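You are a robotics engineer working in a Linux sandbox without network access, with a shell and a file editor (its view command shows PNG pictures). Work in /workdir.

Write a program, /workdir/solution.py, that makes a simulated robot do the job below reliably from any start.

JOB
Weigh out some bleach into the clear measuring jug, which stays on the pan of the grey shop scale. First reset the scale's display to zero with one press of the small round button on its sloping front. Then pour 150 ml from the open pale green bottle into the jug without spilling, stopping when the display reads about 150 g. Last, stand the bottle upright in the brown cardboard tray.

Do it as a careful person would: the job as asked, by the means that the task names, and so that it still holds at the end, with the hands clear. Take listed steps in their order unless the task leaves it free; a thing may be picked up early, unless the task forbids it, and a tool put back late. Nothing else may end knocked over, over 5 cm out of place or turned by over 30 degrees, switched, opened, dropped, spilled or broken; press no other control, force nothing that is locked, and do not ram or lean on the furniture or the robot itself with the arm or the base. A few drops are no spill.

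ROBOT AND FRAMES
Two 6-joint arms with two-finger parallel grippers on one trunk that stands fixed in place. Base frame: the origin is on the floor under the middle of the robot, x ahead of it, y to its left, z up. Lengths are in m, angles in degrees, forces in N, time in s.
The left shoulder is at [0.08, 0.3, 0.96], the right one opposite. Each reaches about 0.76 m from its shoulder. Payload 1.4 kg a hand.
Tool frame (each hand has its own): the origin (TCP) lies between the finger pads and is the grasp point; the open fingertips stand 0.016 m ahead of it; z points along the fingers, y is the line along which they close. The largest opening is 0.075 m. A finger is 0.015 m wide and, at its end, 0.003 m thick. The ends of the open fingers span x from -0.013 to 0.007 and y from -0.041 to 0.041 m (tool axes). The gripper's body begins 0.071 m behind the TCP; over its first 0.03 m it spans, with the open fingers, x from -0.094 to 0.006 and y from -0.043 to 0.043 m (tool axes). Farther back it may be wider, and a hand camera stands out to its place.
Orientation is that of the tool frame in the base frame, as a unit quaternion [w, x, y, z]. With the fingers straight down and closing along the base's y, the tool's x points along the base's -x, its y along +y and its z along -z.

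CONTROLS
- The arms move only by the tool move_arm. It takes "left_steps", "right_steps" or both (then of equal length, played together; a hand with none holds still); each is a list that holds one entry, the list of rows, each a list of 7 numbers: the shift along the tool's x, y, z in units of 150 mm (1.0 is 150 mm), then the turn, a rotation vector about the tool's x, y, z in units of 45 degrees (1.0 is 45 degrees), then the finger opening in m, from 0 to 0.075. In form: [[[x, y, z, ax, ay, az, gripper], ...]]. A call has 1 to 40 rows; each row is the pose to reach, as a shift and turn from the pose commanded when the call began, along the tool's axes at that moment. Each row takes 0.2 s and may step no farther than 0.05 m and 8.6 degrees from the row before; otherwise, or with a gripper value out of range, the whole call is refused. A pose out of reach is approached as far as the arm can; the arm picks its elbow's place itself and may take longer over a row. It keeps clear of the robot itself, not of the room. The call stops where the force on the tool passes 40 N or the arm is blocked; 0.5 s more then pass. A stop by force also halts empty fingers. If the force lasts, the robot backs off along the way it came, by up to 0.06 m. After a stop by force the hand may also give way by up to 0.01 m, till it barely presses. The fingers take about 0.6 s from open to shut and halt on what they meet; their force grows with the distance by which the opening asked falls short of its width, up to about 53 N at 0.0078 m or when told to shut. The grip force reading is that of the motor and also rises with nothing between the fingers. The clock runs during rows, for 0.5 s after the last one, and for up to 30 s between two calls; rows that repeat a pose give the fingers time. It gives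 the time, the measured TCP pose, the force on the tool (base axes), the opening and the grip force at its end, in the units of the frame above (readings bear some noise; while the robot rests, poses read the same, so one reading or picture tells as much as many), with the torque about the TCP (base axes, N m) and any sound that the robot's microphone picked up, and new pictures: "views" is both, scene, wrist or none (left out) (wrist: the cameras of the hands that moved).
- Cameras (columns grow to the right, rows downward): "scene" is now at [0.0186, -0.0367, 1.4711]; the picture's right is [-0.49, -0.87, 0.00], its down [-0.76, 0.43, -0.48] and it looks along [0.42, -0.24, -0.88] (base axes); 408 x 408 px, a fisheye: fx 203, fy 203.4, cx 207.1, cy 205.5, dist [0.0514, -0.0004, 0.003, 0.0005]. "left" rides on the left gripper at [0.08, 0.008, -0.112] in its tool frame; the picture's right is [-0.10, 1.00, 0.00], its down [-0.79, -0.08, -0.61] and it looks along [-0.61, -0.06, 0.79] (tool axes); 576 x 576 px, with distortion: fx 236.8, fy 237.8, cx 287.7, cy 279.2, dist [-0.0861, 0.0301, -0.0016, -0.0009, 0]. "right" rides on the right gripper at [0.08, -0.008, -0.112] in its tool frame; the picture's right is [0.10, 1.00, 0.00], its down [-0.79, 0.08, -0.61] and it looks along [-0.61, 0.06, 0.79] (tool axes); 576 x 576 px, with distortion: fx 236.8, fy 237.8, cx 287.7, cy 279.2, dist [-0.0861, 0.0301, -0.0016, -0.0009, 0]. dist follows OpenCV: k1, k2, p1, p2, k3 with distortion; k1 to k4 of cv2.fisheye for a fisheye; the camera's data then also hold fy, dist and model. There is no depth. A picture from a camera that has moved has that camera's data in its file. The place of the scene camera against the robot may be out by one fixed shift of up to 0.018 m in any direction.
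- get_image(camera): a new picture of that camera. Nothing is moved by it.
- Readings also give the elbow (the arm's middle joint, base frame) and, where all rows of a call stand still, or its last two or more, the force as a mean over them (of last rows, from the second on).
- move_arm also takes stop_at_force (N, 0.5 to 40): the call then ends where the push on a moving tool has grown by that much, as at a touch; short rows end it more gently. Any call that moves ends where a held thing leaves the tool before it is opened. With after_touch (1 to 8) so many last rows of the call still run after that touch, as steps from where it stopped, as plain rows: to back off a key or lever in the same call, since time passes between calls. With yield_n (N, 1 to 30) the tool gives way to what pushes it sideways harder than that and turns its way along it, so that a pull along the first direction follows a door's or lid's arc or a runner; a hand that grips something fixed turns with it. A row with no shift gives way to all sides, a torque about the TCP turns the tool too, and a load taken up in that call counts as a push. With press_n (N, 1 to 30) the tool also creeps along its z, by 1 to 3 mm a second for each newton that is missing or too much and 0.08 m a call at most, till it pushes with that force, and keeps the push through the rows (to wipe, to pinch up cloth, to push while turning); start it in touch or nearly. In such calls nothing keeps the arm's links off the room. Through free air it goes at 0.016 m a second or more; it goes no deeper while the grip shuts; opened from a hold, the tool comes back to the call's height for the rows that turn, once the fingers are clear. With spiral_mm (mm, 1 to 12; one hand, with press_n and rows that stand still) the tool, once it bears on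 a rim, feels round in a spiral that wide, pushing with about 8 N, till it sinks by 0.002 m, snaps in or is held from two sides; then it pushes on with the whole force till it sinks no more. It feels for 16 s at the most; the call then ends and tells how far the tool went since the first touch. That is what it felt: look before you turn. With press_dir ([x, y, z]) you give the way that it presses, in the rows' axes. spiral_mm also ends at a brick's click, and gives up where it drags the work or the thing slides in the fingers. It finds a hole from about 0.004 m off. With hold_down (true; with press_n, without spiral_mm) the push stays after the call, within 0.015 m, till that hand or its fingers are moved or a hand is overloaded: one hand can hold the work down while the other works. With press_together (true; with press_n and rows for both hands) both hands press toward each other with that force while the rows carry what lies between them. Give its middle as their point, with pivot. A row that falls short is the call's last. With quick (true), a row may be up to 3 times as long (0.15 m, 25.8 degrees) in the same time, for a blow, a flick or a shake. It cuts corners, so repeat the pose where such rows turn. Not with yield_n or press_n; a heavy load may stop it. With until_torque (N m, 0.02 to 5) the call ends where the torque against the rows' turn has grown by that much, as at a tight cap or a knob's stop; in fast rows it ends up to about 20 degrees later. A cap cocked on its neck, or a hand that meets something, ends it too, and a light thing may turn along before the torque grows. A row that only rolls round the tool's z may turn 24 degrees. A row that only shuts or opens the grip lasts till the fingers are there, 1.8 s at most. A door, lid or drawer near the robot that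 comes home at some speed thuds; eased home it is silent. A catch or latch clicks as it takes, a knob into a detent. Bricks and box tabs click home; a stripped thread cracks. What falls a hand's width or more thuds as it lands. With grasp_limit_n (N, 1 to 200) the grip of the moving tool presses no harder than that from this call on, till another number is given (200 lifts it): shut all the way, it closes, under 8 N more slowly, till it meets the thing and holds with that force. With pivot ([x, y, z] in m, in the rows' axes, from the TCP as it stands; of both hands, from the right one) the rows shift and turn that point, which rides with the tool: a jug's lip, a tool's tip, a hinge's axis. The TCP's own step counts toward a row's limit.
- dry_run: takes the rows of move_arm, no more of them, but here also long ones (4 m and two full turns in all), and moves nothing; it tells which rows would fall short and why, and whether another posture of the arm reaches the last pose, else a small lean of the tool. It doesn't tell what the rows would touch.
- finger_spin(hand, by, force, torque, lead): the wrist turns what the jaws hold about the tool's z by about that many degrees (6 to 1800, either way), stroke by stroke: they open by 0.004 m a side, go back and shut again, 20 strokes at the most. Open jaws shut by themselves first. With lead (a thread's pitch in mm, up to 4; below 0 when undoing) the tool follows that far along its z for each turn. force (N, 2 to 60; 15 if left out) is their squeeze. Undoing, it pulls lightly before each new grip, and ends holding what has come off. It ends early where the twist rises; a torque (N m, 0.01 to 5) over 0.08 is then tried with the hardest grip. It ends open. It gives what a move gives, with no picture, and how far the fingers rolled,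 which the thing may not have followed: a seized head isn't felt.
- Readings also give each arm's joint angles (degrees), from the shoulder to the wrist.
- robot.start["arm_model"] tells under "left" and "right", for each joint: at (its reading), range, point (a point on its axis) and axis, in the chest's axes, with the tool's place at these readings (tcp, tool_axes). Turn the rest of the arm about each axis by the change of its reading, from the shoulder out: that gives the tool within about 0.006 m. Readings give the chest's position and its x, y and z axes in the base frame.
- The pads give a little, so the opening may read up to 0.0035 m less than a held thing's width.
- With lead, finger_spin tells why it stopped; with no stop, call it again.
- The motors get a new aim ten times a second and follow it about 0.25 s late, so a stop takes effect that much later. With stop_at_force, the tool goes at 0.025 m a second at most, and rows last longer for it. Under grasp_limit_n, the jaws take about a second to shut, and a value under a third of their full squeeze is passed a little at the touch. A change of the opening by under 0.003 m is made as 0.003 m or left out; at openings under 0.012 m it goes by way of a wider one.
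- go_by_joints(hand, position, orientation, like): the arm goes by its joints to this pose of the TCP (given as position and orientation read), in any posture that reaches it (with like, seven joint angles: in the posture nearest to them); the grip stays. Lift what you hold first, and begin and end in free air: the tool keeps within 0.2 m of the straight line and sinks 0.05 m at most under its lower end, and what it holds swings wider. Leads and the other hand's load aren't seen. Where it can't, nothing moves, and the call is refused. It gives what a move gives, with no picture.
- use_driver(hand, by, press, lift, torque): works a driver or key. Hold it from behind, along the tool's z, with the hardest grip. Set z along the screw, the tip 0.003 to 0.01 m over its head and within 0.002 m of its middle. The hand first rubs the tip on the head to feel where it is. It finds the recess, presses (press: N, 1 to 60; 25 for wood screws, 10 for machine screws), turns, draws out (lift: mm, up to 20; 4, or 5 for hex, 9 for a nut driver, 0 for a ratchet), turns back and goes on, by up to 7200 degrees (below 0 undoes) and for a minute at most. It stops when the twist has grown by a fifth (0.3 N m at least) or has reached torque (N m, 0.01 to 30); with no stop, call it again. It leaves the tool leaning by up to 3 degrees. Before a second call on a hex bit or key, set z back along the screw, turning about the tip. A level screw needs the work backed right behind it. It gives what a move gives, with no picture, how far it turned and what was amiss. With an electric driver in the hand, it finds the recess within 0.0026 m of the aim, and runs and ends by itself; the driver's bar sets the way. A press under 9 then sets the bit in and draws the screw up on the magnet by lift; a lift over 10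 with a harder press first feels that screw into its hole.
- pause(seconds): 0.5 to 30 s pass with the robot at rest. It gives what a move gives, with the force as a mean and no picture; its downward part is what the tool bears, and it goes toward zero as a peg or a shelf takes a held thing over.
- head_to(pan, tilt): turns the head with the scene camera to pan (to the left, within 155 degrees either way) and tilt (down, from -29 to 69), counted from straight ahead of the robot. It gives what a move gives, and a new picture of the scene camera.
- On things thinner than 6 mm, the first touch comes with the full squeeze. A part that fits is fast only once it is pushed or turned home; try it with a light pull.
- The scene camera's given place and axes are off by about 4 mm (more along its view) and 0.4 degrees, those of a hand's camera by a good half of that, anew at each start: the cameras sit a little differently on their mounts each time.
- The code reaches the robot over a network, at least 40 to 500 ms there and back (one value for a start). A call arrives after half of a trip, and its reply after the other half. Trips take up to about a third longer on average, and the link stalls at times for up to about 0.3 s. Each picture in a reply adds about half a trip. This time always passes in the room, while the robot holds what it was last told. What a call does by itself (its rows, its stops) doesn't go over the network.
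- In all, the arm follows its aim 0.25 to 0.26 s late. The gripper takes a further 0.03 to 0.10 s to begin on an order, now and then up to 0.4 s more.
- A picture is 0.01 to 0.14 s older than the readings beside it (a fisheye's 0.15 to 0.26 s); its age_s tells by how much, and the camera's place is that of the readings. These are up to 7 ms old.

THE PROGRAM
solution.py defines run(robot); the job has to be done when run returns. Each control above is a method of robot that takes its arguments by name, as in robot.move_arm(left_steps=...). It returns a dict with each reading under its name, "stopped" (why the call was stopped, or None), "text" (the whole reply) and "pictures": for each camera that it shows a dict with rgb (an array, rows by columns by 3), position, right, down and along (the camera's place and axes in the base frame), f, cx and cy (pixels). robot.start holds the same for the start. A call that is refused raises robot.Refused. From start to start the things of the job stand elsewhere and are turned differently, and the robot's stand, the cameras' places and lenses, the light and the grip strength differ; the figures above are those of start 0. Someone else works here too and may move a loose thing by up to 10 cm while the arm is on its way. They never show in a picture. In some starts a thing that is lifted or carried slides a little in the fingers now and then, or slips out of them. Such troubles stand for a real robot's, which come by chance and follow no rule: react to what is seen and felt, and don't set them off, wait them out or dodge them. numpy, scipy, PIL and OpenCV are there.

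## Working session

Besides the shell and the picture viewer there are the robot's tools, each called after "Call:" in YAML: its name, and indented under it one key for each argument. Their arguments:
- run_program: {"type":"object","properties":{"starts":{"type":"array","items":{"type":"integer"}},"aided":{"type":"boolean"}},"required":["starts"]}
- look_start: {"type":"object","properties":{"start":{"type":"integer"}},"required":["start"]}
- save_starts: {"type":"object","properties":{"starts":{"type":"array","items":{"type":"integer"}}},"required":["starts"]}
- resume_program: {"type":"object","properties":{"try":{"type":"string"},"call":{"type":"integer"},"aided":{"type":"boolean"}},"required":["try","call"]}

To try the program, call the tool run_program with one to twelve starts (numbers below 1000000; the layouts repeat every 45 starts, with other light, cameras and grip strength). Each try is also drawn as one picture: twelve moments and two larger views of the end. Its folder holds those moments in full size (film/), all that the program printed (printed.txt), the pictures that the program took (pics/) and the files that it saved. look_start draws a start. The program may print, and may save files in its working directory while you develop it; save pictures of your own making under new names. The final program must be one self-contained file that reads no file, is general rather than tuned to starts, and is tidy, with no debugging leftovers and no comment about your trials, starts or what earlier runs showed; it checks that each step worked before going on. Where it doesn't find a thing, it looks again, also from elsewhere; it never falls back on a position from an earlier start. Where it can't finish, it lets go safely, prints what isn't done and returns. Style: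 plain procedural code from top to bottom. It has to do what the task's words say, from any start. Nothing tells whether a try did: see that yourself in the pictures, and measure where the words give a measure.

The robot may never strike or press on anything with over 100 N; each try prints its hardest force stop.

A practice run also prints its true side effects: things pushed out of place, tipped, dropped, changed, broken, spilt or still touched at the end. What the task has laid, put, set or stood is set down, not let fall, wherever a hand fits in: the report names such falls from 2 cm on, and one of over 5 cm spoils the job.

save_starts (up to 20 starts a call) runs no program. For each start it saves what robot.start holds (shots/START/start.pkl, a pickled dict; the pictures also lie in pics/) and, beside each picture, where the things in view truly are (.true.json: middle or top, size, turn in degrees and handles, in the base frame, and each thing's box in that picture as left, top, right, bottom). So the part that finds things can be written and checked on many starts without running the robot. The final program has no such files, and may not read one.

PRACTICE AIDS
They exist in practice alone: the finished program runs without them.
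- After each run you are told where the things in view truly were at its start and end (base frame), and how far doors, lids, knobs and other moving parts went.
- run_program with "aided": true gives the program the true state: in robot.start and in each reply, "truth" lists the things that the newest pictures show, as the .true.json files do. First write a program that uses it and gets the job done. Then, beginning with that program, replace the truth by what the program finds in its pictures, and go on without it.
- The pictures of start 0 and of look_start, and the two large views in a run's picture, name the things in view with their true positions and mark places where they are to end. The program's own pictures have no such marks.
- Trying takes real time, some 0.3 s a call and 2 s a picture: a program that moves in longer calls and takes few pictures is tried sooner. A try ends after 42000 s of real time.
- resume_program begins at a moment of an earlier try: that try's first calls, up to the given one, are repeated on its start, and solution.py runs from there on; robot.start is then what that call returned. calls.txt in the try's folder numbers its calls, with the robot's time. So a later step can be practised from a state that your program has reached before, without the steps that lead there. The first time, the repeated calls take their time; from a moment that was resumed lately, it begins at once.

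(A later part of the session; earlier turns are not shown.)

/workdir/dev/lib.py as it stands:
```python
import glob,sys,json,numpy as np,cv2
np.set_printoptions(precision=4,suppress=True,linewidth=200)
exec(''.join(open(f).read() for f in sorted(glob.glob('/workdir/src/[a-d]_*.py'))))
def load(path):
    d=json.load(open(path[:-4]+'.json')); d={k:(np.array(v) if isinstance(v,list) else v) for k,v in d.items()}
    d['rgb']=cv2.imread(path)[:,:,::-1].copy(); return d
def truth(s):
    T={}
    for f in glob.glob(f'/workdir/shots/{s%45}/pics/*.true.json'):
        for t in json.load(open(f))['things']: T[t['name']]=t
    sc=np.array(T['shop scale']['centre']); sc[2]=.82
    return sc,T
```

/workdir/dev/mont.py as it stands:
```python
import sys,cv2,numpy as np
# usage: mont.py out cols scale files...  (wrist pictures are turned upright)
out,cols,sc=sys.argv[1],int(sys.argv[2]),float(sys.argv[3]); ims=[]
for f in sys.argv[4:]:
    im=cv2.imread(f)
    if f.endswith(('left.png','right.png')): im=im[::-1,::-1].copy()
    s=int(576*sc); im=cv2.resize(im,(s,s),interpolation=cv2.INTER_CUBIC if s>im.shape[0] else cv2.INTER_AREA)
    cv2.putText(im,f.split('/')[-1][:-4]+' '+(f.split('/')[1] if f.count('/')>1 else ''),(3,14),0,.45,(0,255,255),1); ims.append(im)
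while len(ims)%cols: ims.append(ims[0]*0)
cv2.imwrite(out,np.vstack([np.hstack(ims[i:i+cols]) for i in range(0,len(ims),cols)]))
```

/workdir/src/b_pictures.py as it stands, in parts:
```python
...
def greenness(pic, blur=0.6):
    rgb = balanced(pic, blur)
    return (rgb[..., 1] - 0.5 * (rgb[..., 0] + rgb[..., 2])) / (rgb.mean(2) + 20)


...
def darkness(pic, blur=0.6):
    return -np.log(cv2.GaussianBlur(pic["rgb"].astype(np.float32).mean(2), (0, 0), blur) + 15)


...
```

View /workdir/tmp/a.png

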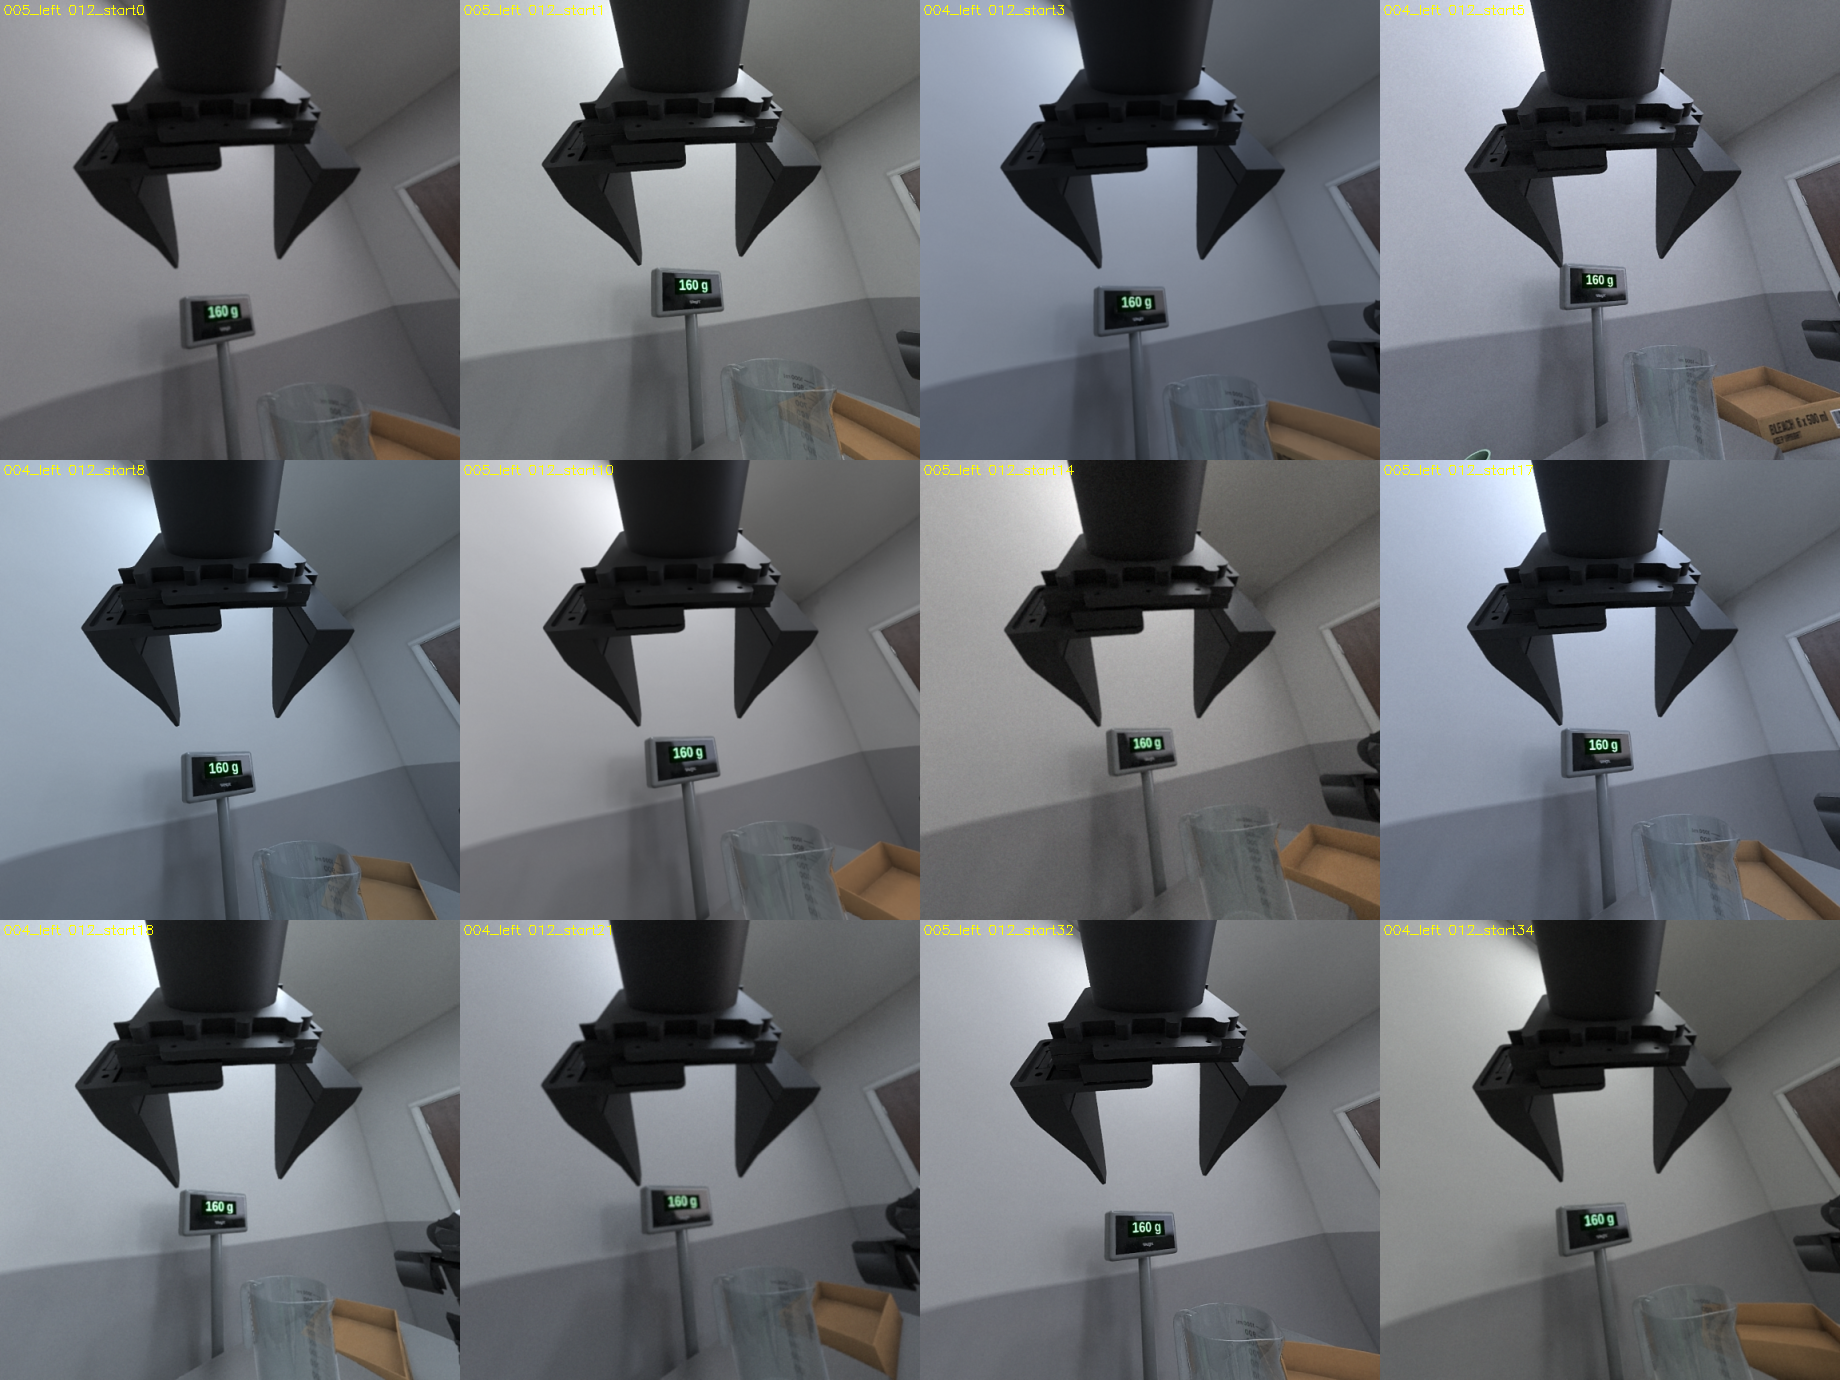

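```bash
cd /workdir && python3 dev/mont.py tmp/a.png 4 0.8 $(for s in 1 3 5 8 14 18 21 34; do ls runs/012_start$s/pics/*_left.png | sed -n 3p; done); python3 dev/mont.py tmp/b.png 3 1.0 $(for s in 2 20 33; do ls runs/011_start$s/pics/*_left.png | tail -3; done)
```

```text
(no output)
```

View /workdir/tmp/a.png

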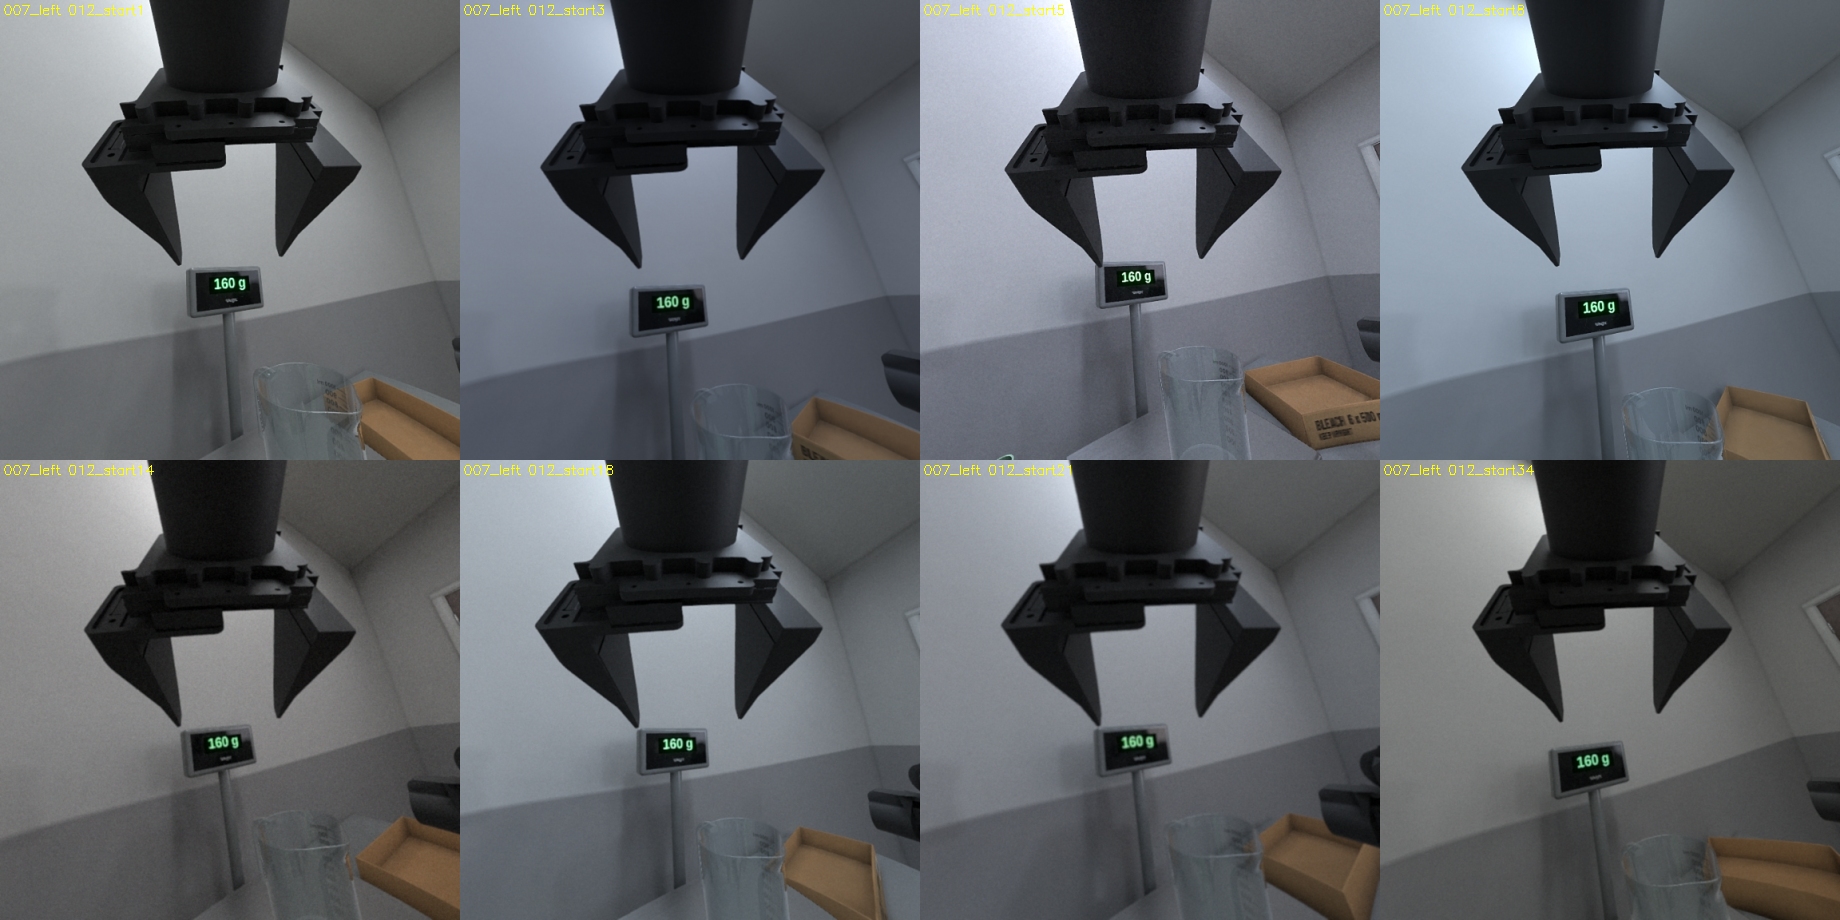

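View /workdir/tmp/b.png

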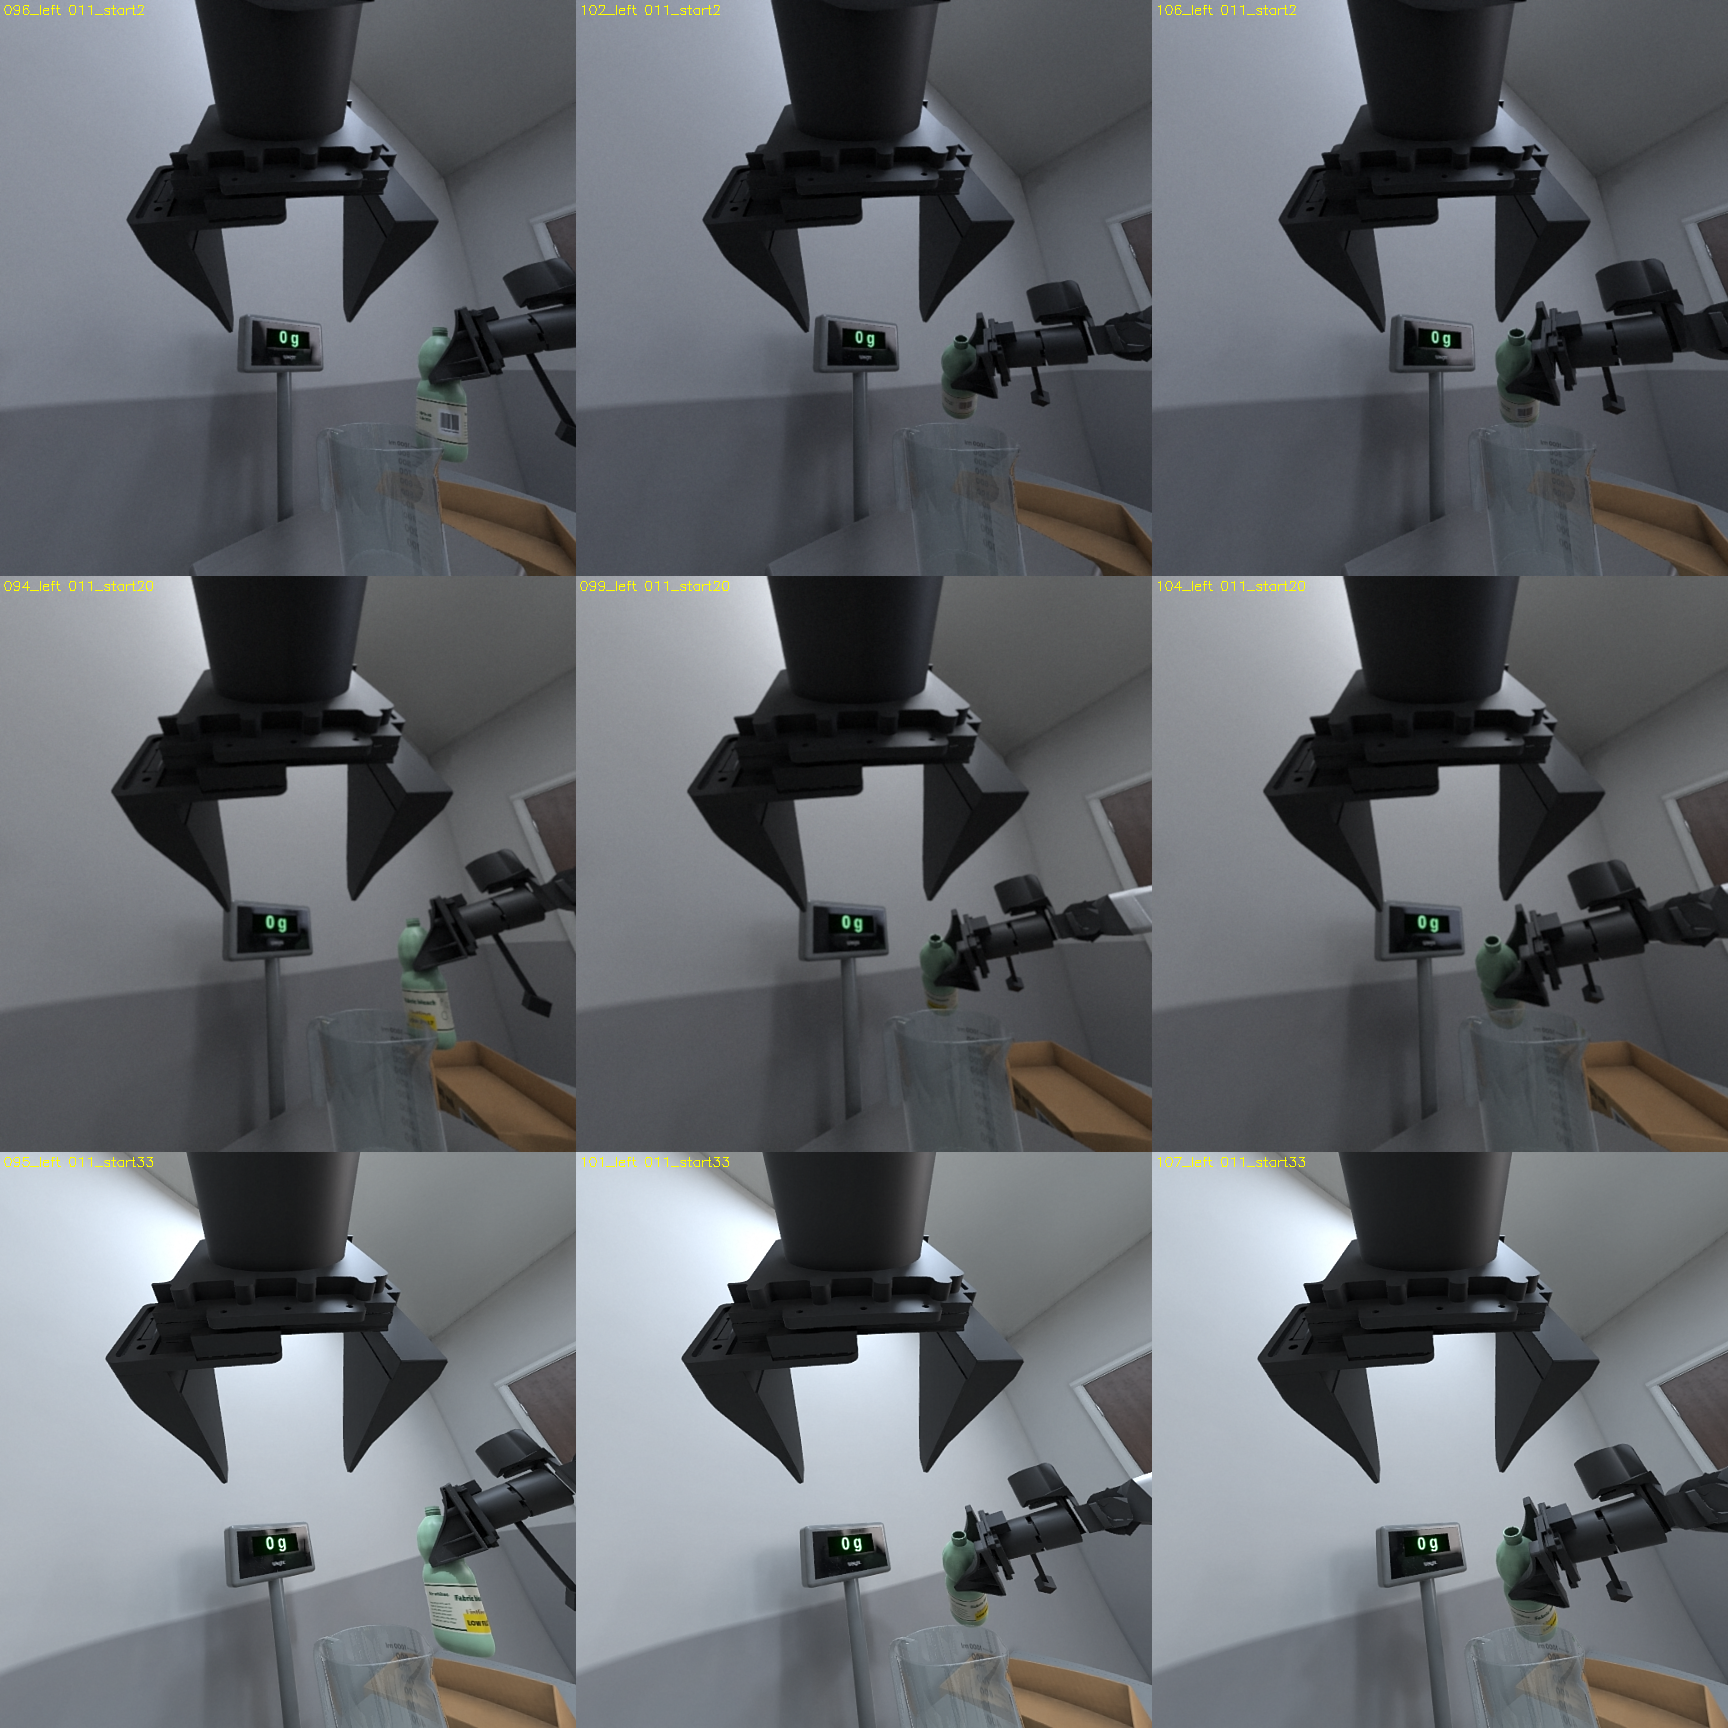

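```bash
cd /workdir && python3 dev/mont.py tmp/b.png 3 1.0 $(for s in 2 20 33; do ls runs/011_start$s/pics/*_scene.png | tail -1; done) $(for s in 2 20 33; do ls runs/011_start$s/pics/*_right.png | tail -1; done); for s in 2 20 33; do tail -22 runs/011_start$s/printed.txt | cut -c1-220; echo; done
```

```text
   TRUTH yellow-stickered bleach bottle [0.515, 0.178, 0.939] tilt 2 yaw 37.0
74 r t 88.2 p [0.515 0.179 0.962] lag [ -9.  -8. -53.] [-5.7  5.8  0.1] al [ 7.  9. 50.  5. -5.  0.] F [-5. -4. -4.] w 0.061  
tray (array([ 0.6899, -0.365 ,  0.8169]), np.float64(21.000000000000004)) 0.84
   TRUTH yellow-stickered bleach bottle [0.491, 0.184, 1.03] tilt 2 yaw 38.0
77 r t 91.7 p [0.492 0.184 1.053] lag [ -2.  -3. -57.] [-6.2  5.4  0.3] al [ 7.  9. 50.  5. -5.  0.] F [ 2.  2. -5.] w 0.061  
   TRUTH yellow-stickered bleach bottle [0.449, -0.054, 1.091] tilt 5 yaw 17.0
78 r t 95.4 p [ 0.45  -0.057  1.109] lag [ -2.  -1. -38.] [-4.1  5.7  0.4] al [ 7.  9. 50.  5. -5.  0.] F [ 1.  0. -4.] w 0.061  
   TRUTH yellow-stickered bleach bottle [0.604, -0.226, 1.109] tilt 9 yaw 9.0
79 r t 99.0 p [ 0.602 -0.229  1.125] lag [ -5.  -0. -41.] [-0.7  7.2  0.1] al [ 7.  9. 50.  5. -5.  0.] F [-8.  0. -7.] w 0.061  
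80 l t 103.3 p [0.535 0.128 1.198] lag [-0.  3.  1.] [-0.1 -0.4  0.6] al [0. 0. 0. 0. 0. 0.] F [-7.  1. -7.] w 0.075  
   TRUTH yellow-stickered bleach bottle [0.708, -0.217, 1.119] tilt 40 yaw 23.0
82 r t 107.7 p [ 0.702 -0.209  1.133] lag [ -2.  -1. -52.] [ 0.4  9.  -0. ] al [ 7.  9. 50.  5. -5.  0.] F [-12.  -3.  -7.] w 0.061  
   TRUTH yellow-stickered bleach bottle [0.711, -0.219, 1.114] tilt 46 yaw 25.0
83 r t 108.6 p [ 0.704 -0.213  1.129] lag [  4.   2. -58.] [0.7 9.7 0.1] al [ 3.  2. 52.  0. -9.  0.] F [ 5.  1. -1.] w 0.061  
   TRUTH yellow-stickered bleach bottle [0.708, -0.221, 1.113] tilt 46 yaw 25.0
84 r t 109.5 p [ 0.701 -0.215  1.128] lag [  7.   3. -66.] [ 0.7 10.2  0.2] al [ -3.  -2.  58.  -1. -10.   0.] F [ 7.  1. -1.] w 0.061  
   TRUTH yellow-stickered bleach bottle [0.705, -0.222, 1.125] tilt 48 yaw 25.0
85 r t 110.5 p [ 0.697 -0.216  1.14 ] lag [  7.   4. -61.] [0.4 9.6 0.2] al [ -7.  -3.  65.  -1. -10.  -0.] F [ 9.  3. -3.] w 0.061  
   TRUTH yellow-stickered bleach bottle [0.681, -0.133, 1.127] tilt 49 yaw 26.0
87 r t 113.5 p [ 0.674 -0.125  1.141] lag [  4.   2. -60.] [-1.1  9.2  0.2] al [ -7.  -3.  65.  -1. -10.  -0.] F [ 6.  1. -3.] w 0.061  
88 r t 114.3 p [ 0.674 -0.125  1.14 ] lag [  3.   1. -56.] [-1.8  8.7  0.2] al [-5. -2. 60.  1. -9. -0.] F [ 2. -0. -3.] w 0.061  
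89 r t 115.0 p [ 0.674 -0.124  1.14 ] lag [  1.   1. -52.] [-1.6  8.3  0.1] al [-3. -1. 56.  2. -9. -0.] F [-6. -2. -5.] w 0.061  

73 r t 89.4 p [0.503 0.261 0.993] lag [ -2.  -6. -60.] [-6.4  5.3 -0.5] al [ 2.  6. 57.  6. -5.  0.] F [-2. -3. -5.] w 0.06  
tray (array([ 0.6603, -0.3796,  0.8207]), np.float64(140.99999999999997)) 0.95
   TRUTH yellow-stickered bleach bottle [0.49, 0.266, 1.047] tilt 1 yaw -152.0
76 r t 93.1 p [0.476 0.266 1.1  ] lag [  2.  -1. -48.] [-5.5  4.   0.1] al [ 2.  6. 57.  6. -5.  0.] F [-2. -4. -6.] w 0.06  
   TRUTH yellow-stickered bleach bottle [0.452, 0.03, 1.075] tilt 3 yaw -175.0
77 r t 96.9 p [0.44  0.03  1.119] lag [ -2.   3. -39.] [-4.9  4.8  1.1] al [ 2.  6. 57.  6. -5.  0.] F [ 3.  3. -2.] w 0.06  
   TRUTH yellow-stickered bleach bottle [0.631, -0.144, 1.094] tilt 5 yaw -177.0
78 r t 100.7 p [ 0.617 -0.15   1.137] lag [ -4.  -0. -41.] [-1.4  6.9 -0.3] al [ 2.  6. 57.  6. -5.  0.] F [-7. -1. -7.] w 0.06  
79 l t 104.5 p [0.529 0.214 1.202] lag [-1.  3.  1.] [-0.2 -0.2  0.8] al [0. 0. 0. 0. 0. 0.] F [-3.  1. -3.] w 0.075  
   TRUTH yellow-stickered bleach bottle [0.74, -0.124, 1.107] tilt 39 yaw -161.0
81 r t 108.9 p [ 0.716 -0.119  1.148] lag [  1.  -1. -48.] [-0.4  8.2 -0.2] al [ 2.  6. 57.  6. -5.  0.] F [-8. -3. -7.] w 0.0597  
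   TRUTH yellow-stickered bleach bottle [0.742, -0.126, 1.074] tilt 44 yaw -159.0
82 r t 109.9 p [ 0.719 -0.122  1.117] lag [  7.  -0. -72.] [-1.1 10.7 -0.1] al [-0.  2. 49.  1. -8.  1.] F [ 0.  1. -4.] w 0.0597  
   TRUTH yellow-stickered bleach bottle [0.741, -0.127, 1.096] tilt 46 yaw -158.0
83 r t 111.3 p [ 0.715 -0.121  1.138] lag [  9.   2. -71.] [-1.2 10.7  0.2] al [ -6.   0.  70.   1. -10.   0.] F [ 8.  2. -3.] w 0.0597  
   TRUTH yellow-stickered bleach bottle [0.707, -0.036, 1.104] tilt 50 yaw -155.0
85 r t 114.5 p [ 0.68  -0.031  1.144] lag [  6.   2. -65.] [-2.6  9.5  0.5] al [ -6.   0.  70.   1. -10.   0.] F [-2. -1. -6.] w 0.0592  
   TRUTH yellow-stickered bleach bottle [0.708, -0.037, 1.107] tilt 49 yaw -156.0
86 r t 115.3 p [ 0.681 -0.032  1.148] lag [  7.   4. -57.] [-2.8  8.4  0.6] al [ -6.  -2.  66.   2. -10.  -1.] F [ 9.  5. -1.] w 0.0592  
   TRUTH yellow-stickered bleach bottle [0.707, -0.038, 1.093] tilt 48 yaw -156.0
87 r t 116.3 p [ 0.681 -0.033  1.134] lag [  7.   4. -63.] [-3.   8.6  0.5] al [-7. -4. 58.  3. -9. -1.] F [10.  3. -1.] w 0.0592  
88 r t 117.1 p [ 0.681 -0.033  1.136] lag [  7.   5. -67.] [-3.3  8.7  0.4] al [-7. -4. 63.  3. -9. -1.] F [-4. -2. -7.] w 0.0592  

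73 r t 96.0 p [0.493 0.233 0.981] lag [ -2.  -8. -60.] [-6.7  5.7 -0.2] al [ 4.  9. 59.  6. -5.  0.] F [-0. -1. -5.] w 0.0619  
tray (array([ 0.7674, -0.3485,  0.8235]), np.float64(6.000000000000002)) 0.93
   TRUTH yellow-stickered bleach bottle [0.475, 0.235, 1.03] tilt 5 yaw -82.0
76 r t 99.7 p [0.467 0.24  1.072] lag [  2.  -0. -65.] [-6.9  5.3  0.1] al [ 4.  9. 59.  6. -5.  0.] F [-3. -6. -8.] w 0.0619  
   TRUTH yellow-stickered bleach bottle [0.464, -0.003, 1.088] tilt 3 yaw -108.0
77 r t 103.5 p [ 0.46  -0.004  1.123] lag [ -2.   1. -40.] [-4.8  5.1  0.4] al [ 4.  9. 59.  6. -5.  0.] F [ 1.  1. -4.] w 0.0619  
   TRUTH yellow-stickered bleach bottle [0.628, -0.178, 1.114] tilt 11 yaw -107.0
78 r t 107.3 p [ 0.627 -0.181  1.144] lag [ -2.  -1. -38.] [-1.3  6.4 -0.2] al [ 4.  9. 59.  6. -5.  0.] F [-6.  0. -6.] w 0.0615  
79 l t 111.5 p [0.548 0.178 1.204] lag [0. 1. 1.] [ 0.  -0.2  0.6] al [0. 0. 0. 0. 0. 0.] F [-8.  1. -8.] w 0.0748  
   TRUTH yellow-stickered bleach bottle [0.735, -0.165, 1.123] tilt 36 yaw -105.0
81 r t 115.8 p [ 0.726 -0.155  1.154] lag [  1.  -2. -48.] [-0.   8.3 -0.1] al [ 4.  9. 59.  6. -5.  0.] F [-9. -2. -7.] w 0.0615  
   TRUTH yellow-stickered bleach bottle [0.737, -0.169, 1.087] tilt 40 yaw -104.0
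82 r t 116.8 p [ 0.728 -0.157  1.119] lag [  8.   2. -72.] [-0.8 10.6 -0.2] al [-0.  3. 49.  1. -8.  0.] F [12.  3. -1.] w 0.0615  
   TRUTH yellow-stickered bleach bottle [0.733, -0.17, 1.116] tilt 42 yaw -105.0
83 r t 118.2 p [ 0.723 -0.16   1.148] lag [  9.   2. -65.] [-0.5  9.8 -0. ] al [ -7.  -1.  70.   1. -10.   0.] F [ 6.  1. -4.] w 0.0615  
   TRUTH yellow-stickered bleach bottle [0.731, -0.17, 1.11] tilt 42 yaw -105.0
84 r t 119.0 p [ 0.72  -0.162  1.141] lag [  9.   1. -67.] [-0.4  9.8  0.1] al [ -9.  -2.  65.   1. -10.   0.] F [-1.  0. -5.] w 0.0615  
   TRUTH yellow-stickered bleach bottle [0.699, -0.082, 1.115] tilt 42 yaw -104.0
86 r t 122.2 p [ 0.691 -0.07   1.146] lag [  7.   2. -62.] [-1.7  9.1  0.5] al [ -9.  -2.  65.   1. -10.   0.] F [-5. -2. -7.] w 0.0613  
87 r t 123.0 p [ 0.691 -0.07   1.148] lag [  4.   1. -56.] [-2.2  8.4  0.3] al [-7. -2. 62.  2. -9. -1.] F [-1. -2. -5.] w 0.0613  
88 r t 123.8 p [ 0.691 -0.07   1.148] lag [  2.   1. -51.] [-2.2  7.8  0.1] al [-4. -1. 57.  2. -8. -0.] F [-3. -2. -5.] w 0.0613  
89 r t 124.6 p [ 0.691 -0.07   1.148] lag [  0.   1. -46.] [-2.1  7.2 -0.1] al [-2. -1. 52.  2. -8. -0.] F [-0.  0. -2.] w 0.0613  
```

View /workdir/tmp/b.png

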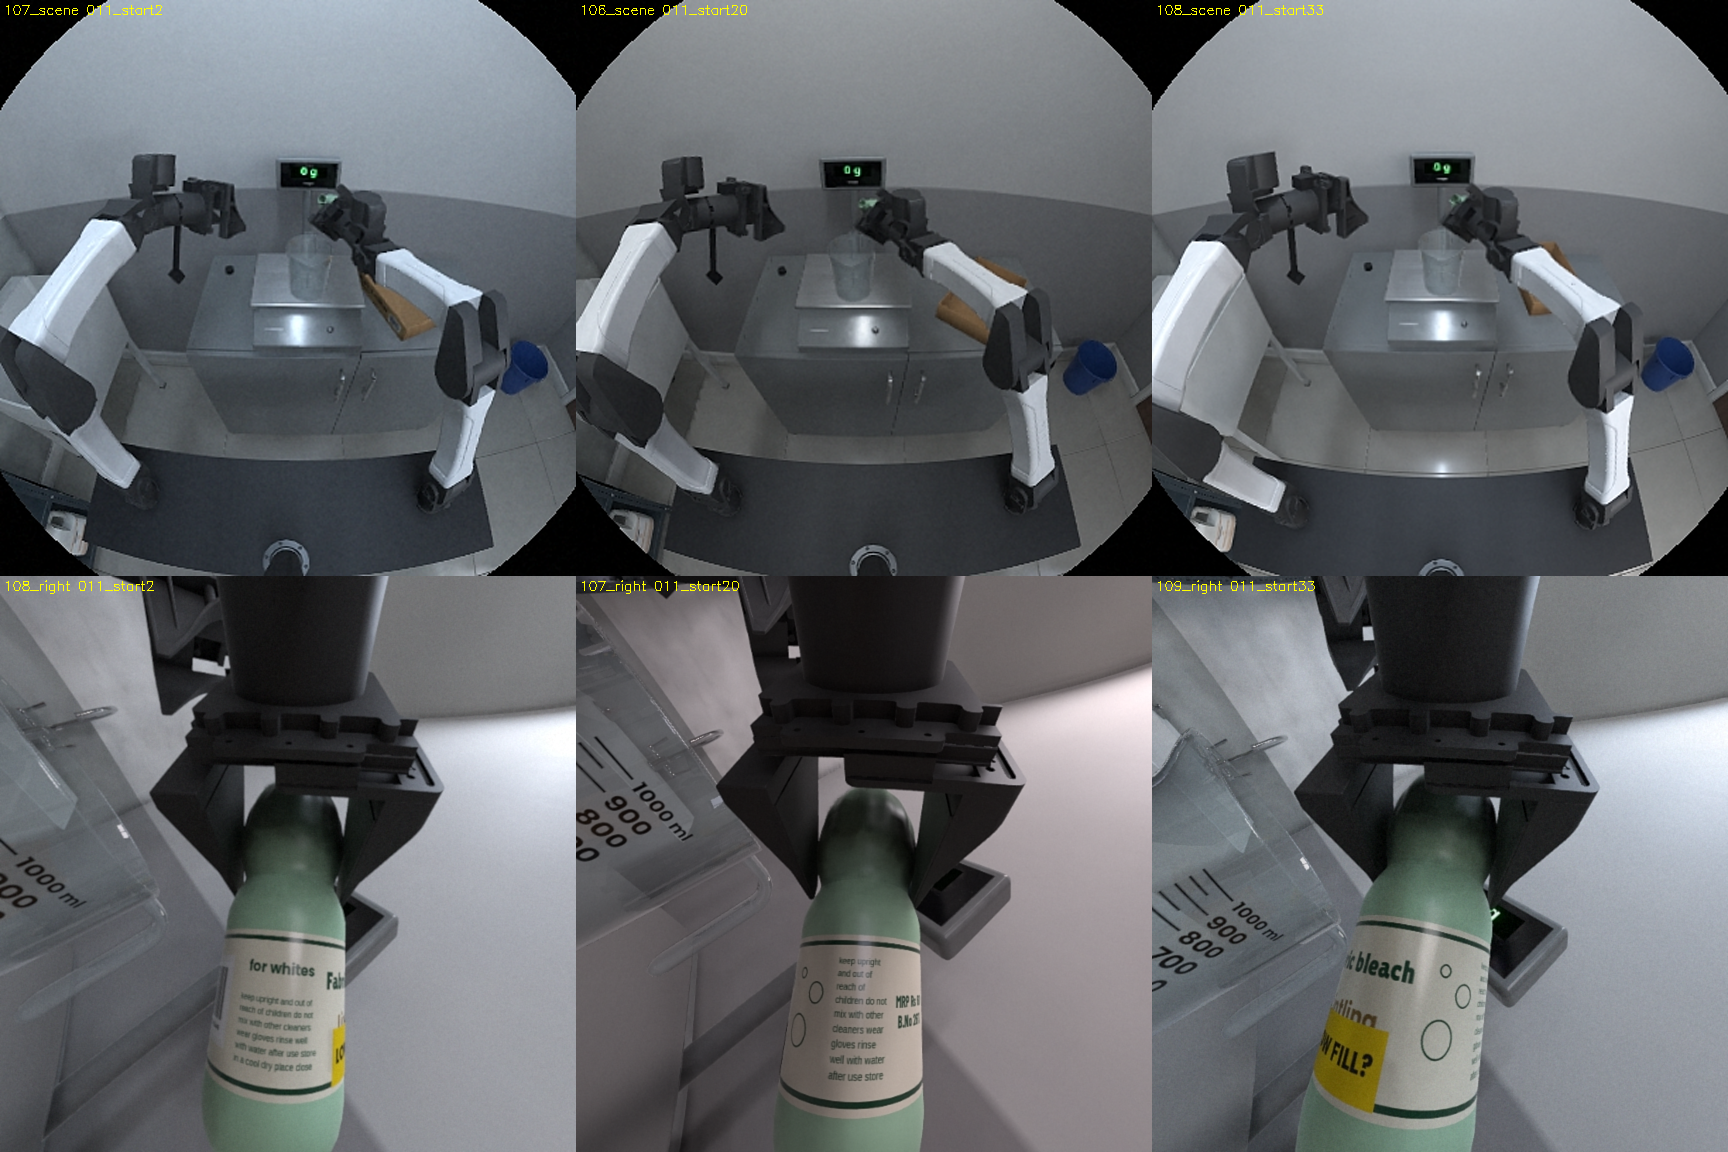

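```bash
cd /workdir && cat > tmp/t12.py <<'EOF'
exec(open('dev/lib.py').read())
fs=[sorted(glob.glob(f'runs/012_start{s}/pics/*_left.png'))[1] for s in (0,1,3,5,8,10,14,17,18,21,32,34)]
rows=[]
for f in fs:
    pic=load(f)
    g=greenness(pic,1.0); d=darkness(pic,0.7)
    ridge=cv2.GaussianBlur(d,(0,0),2.5)-d
    c=lambda im: cv2.resize(im[::-1,::-1][410:576,290:500],None,fx=1.45,fy=1.45,interpolation=cv2.INTER_CUBIC)
    a=c(pic['rgb'][:,:,::-1].copy()); a=np.clip((a.astype(float)-a.mean())*2.5+128,0,255).astype(np.uint8)
    b=cv2.cvtColor(c(np.clip(128+g*3000,0,255).astype(np.uint8)),cv2.COLOR_GRAY2BGR)
    e=cv2.cvtColor(c(np.clip(128+ridge*1500,0,255).astype(np.uint8)),cv2.COLOR_GRAY2BGR)
    rows.append(np.hstack([a,b,e]))
cv2.imwrite('tmp/a.png',np.hstack([np.vstack(rows[:6]),np.vstack(rows[6:])]))
EOF
python3 tmp/t12.py
```

```text
(no output)
```

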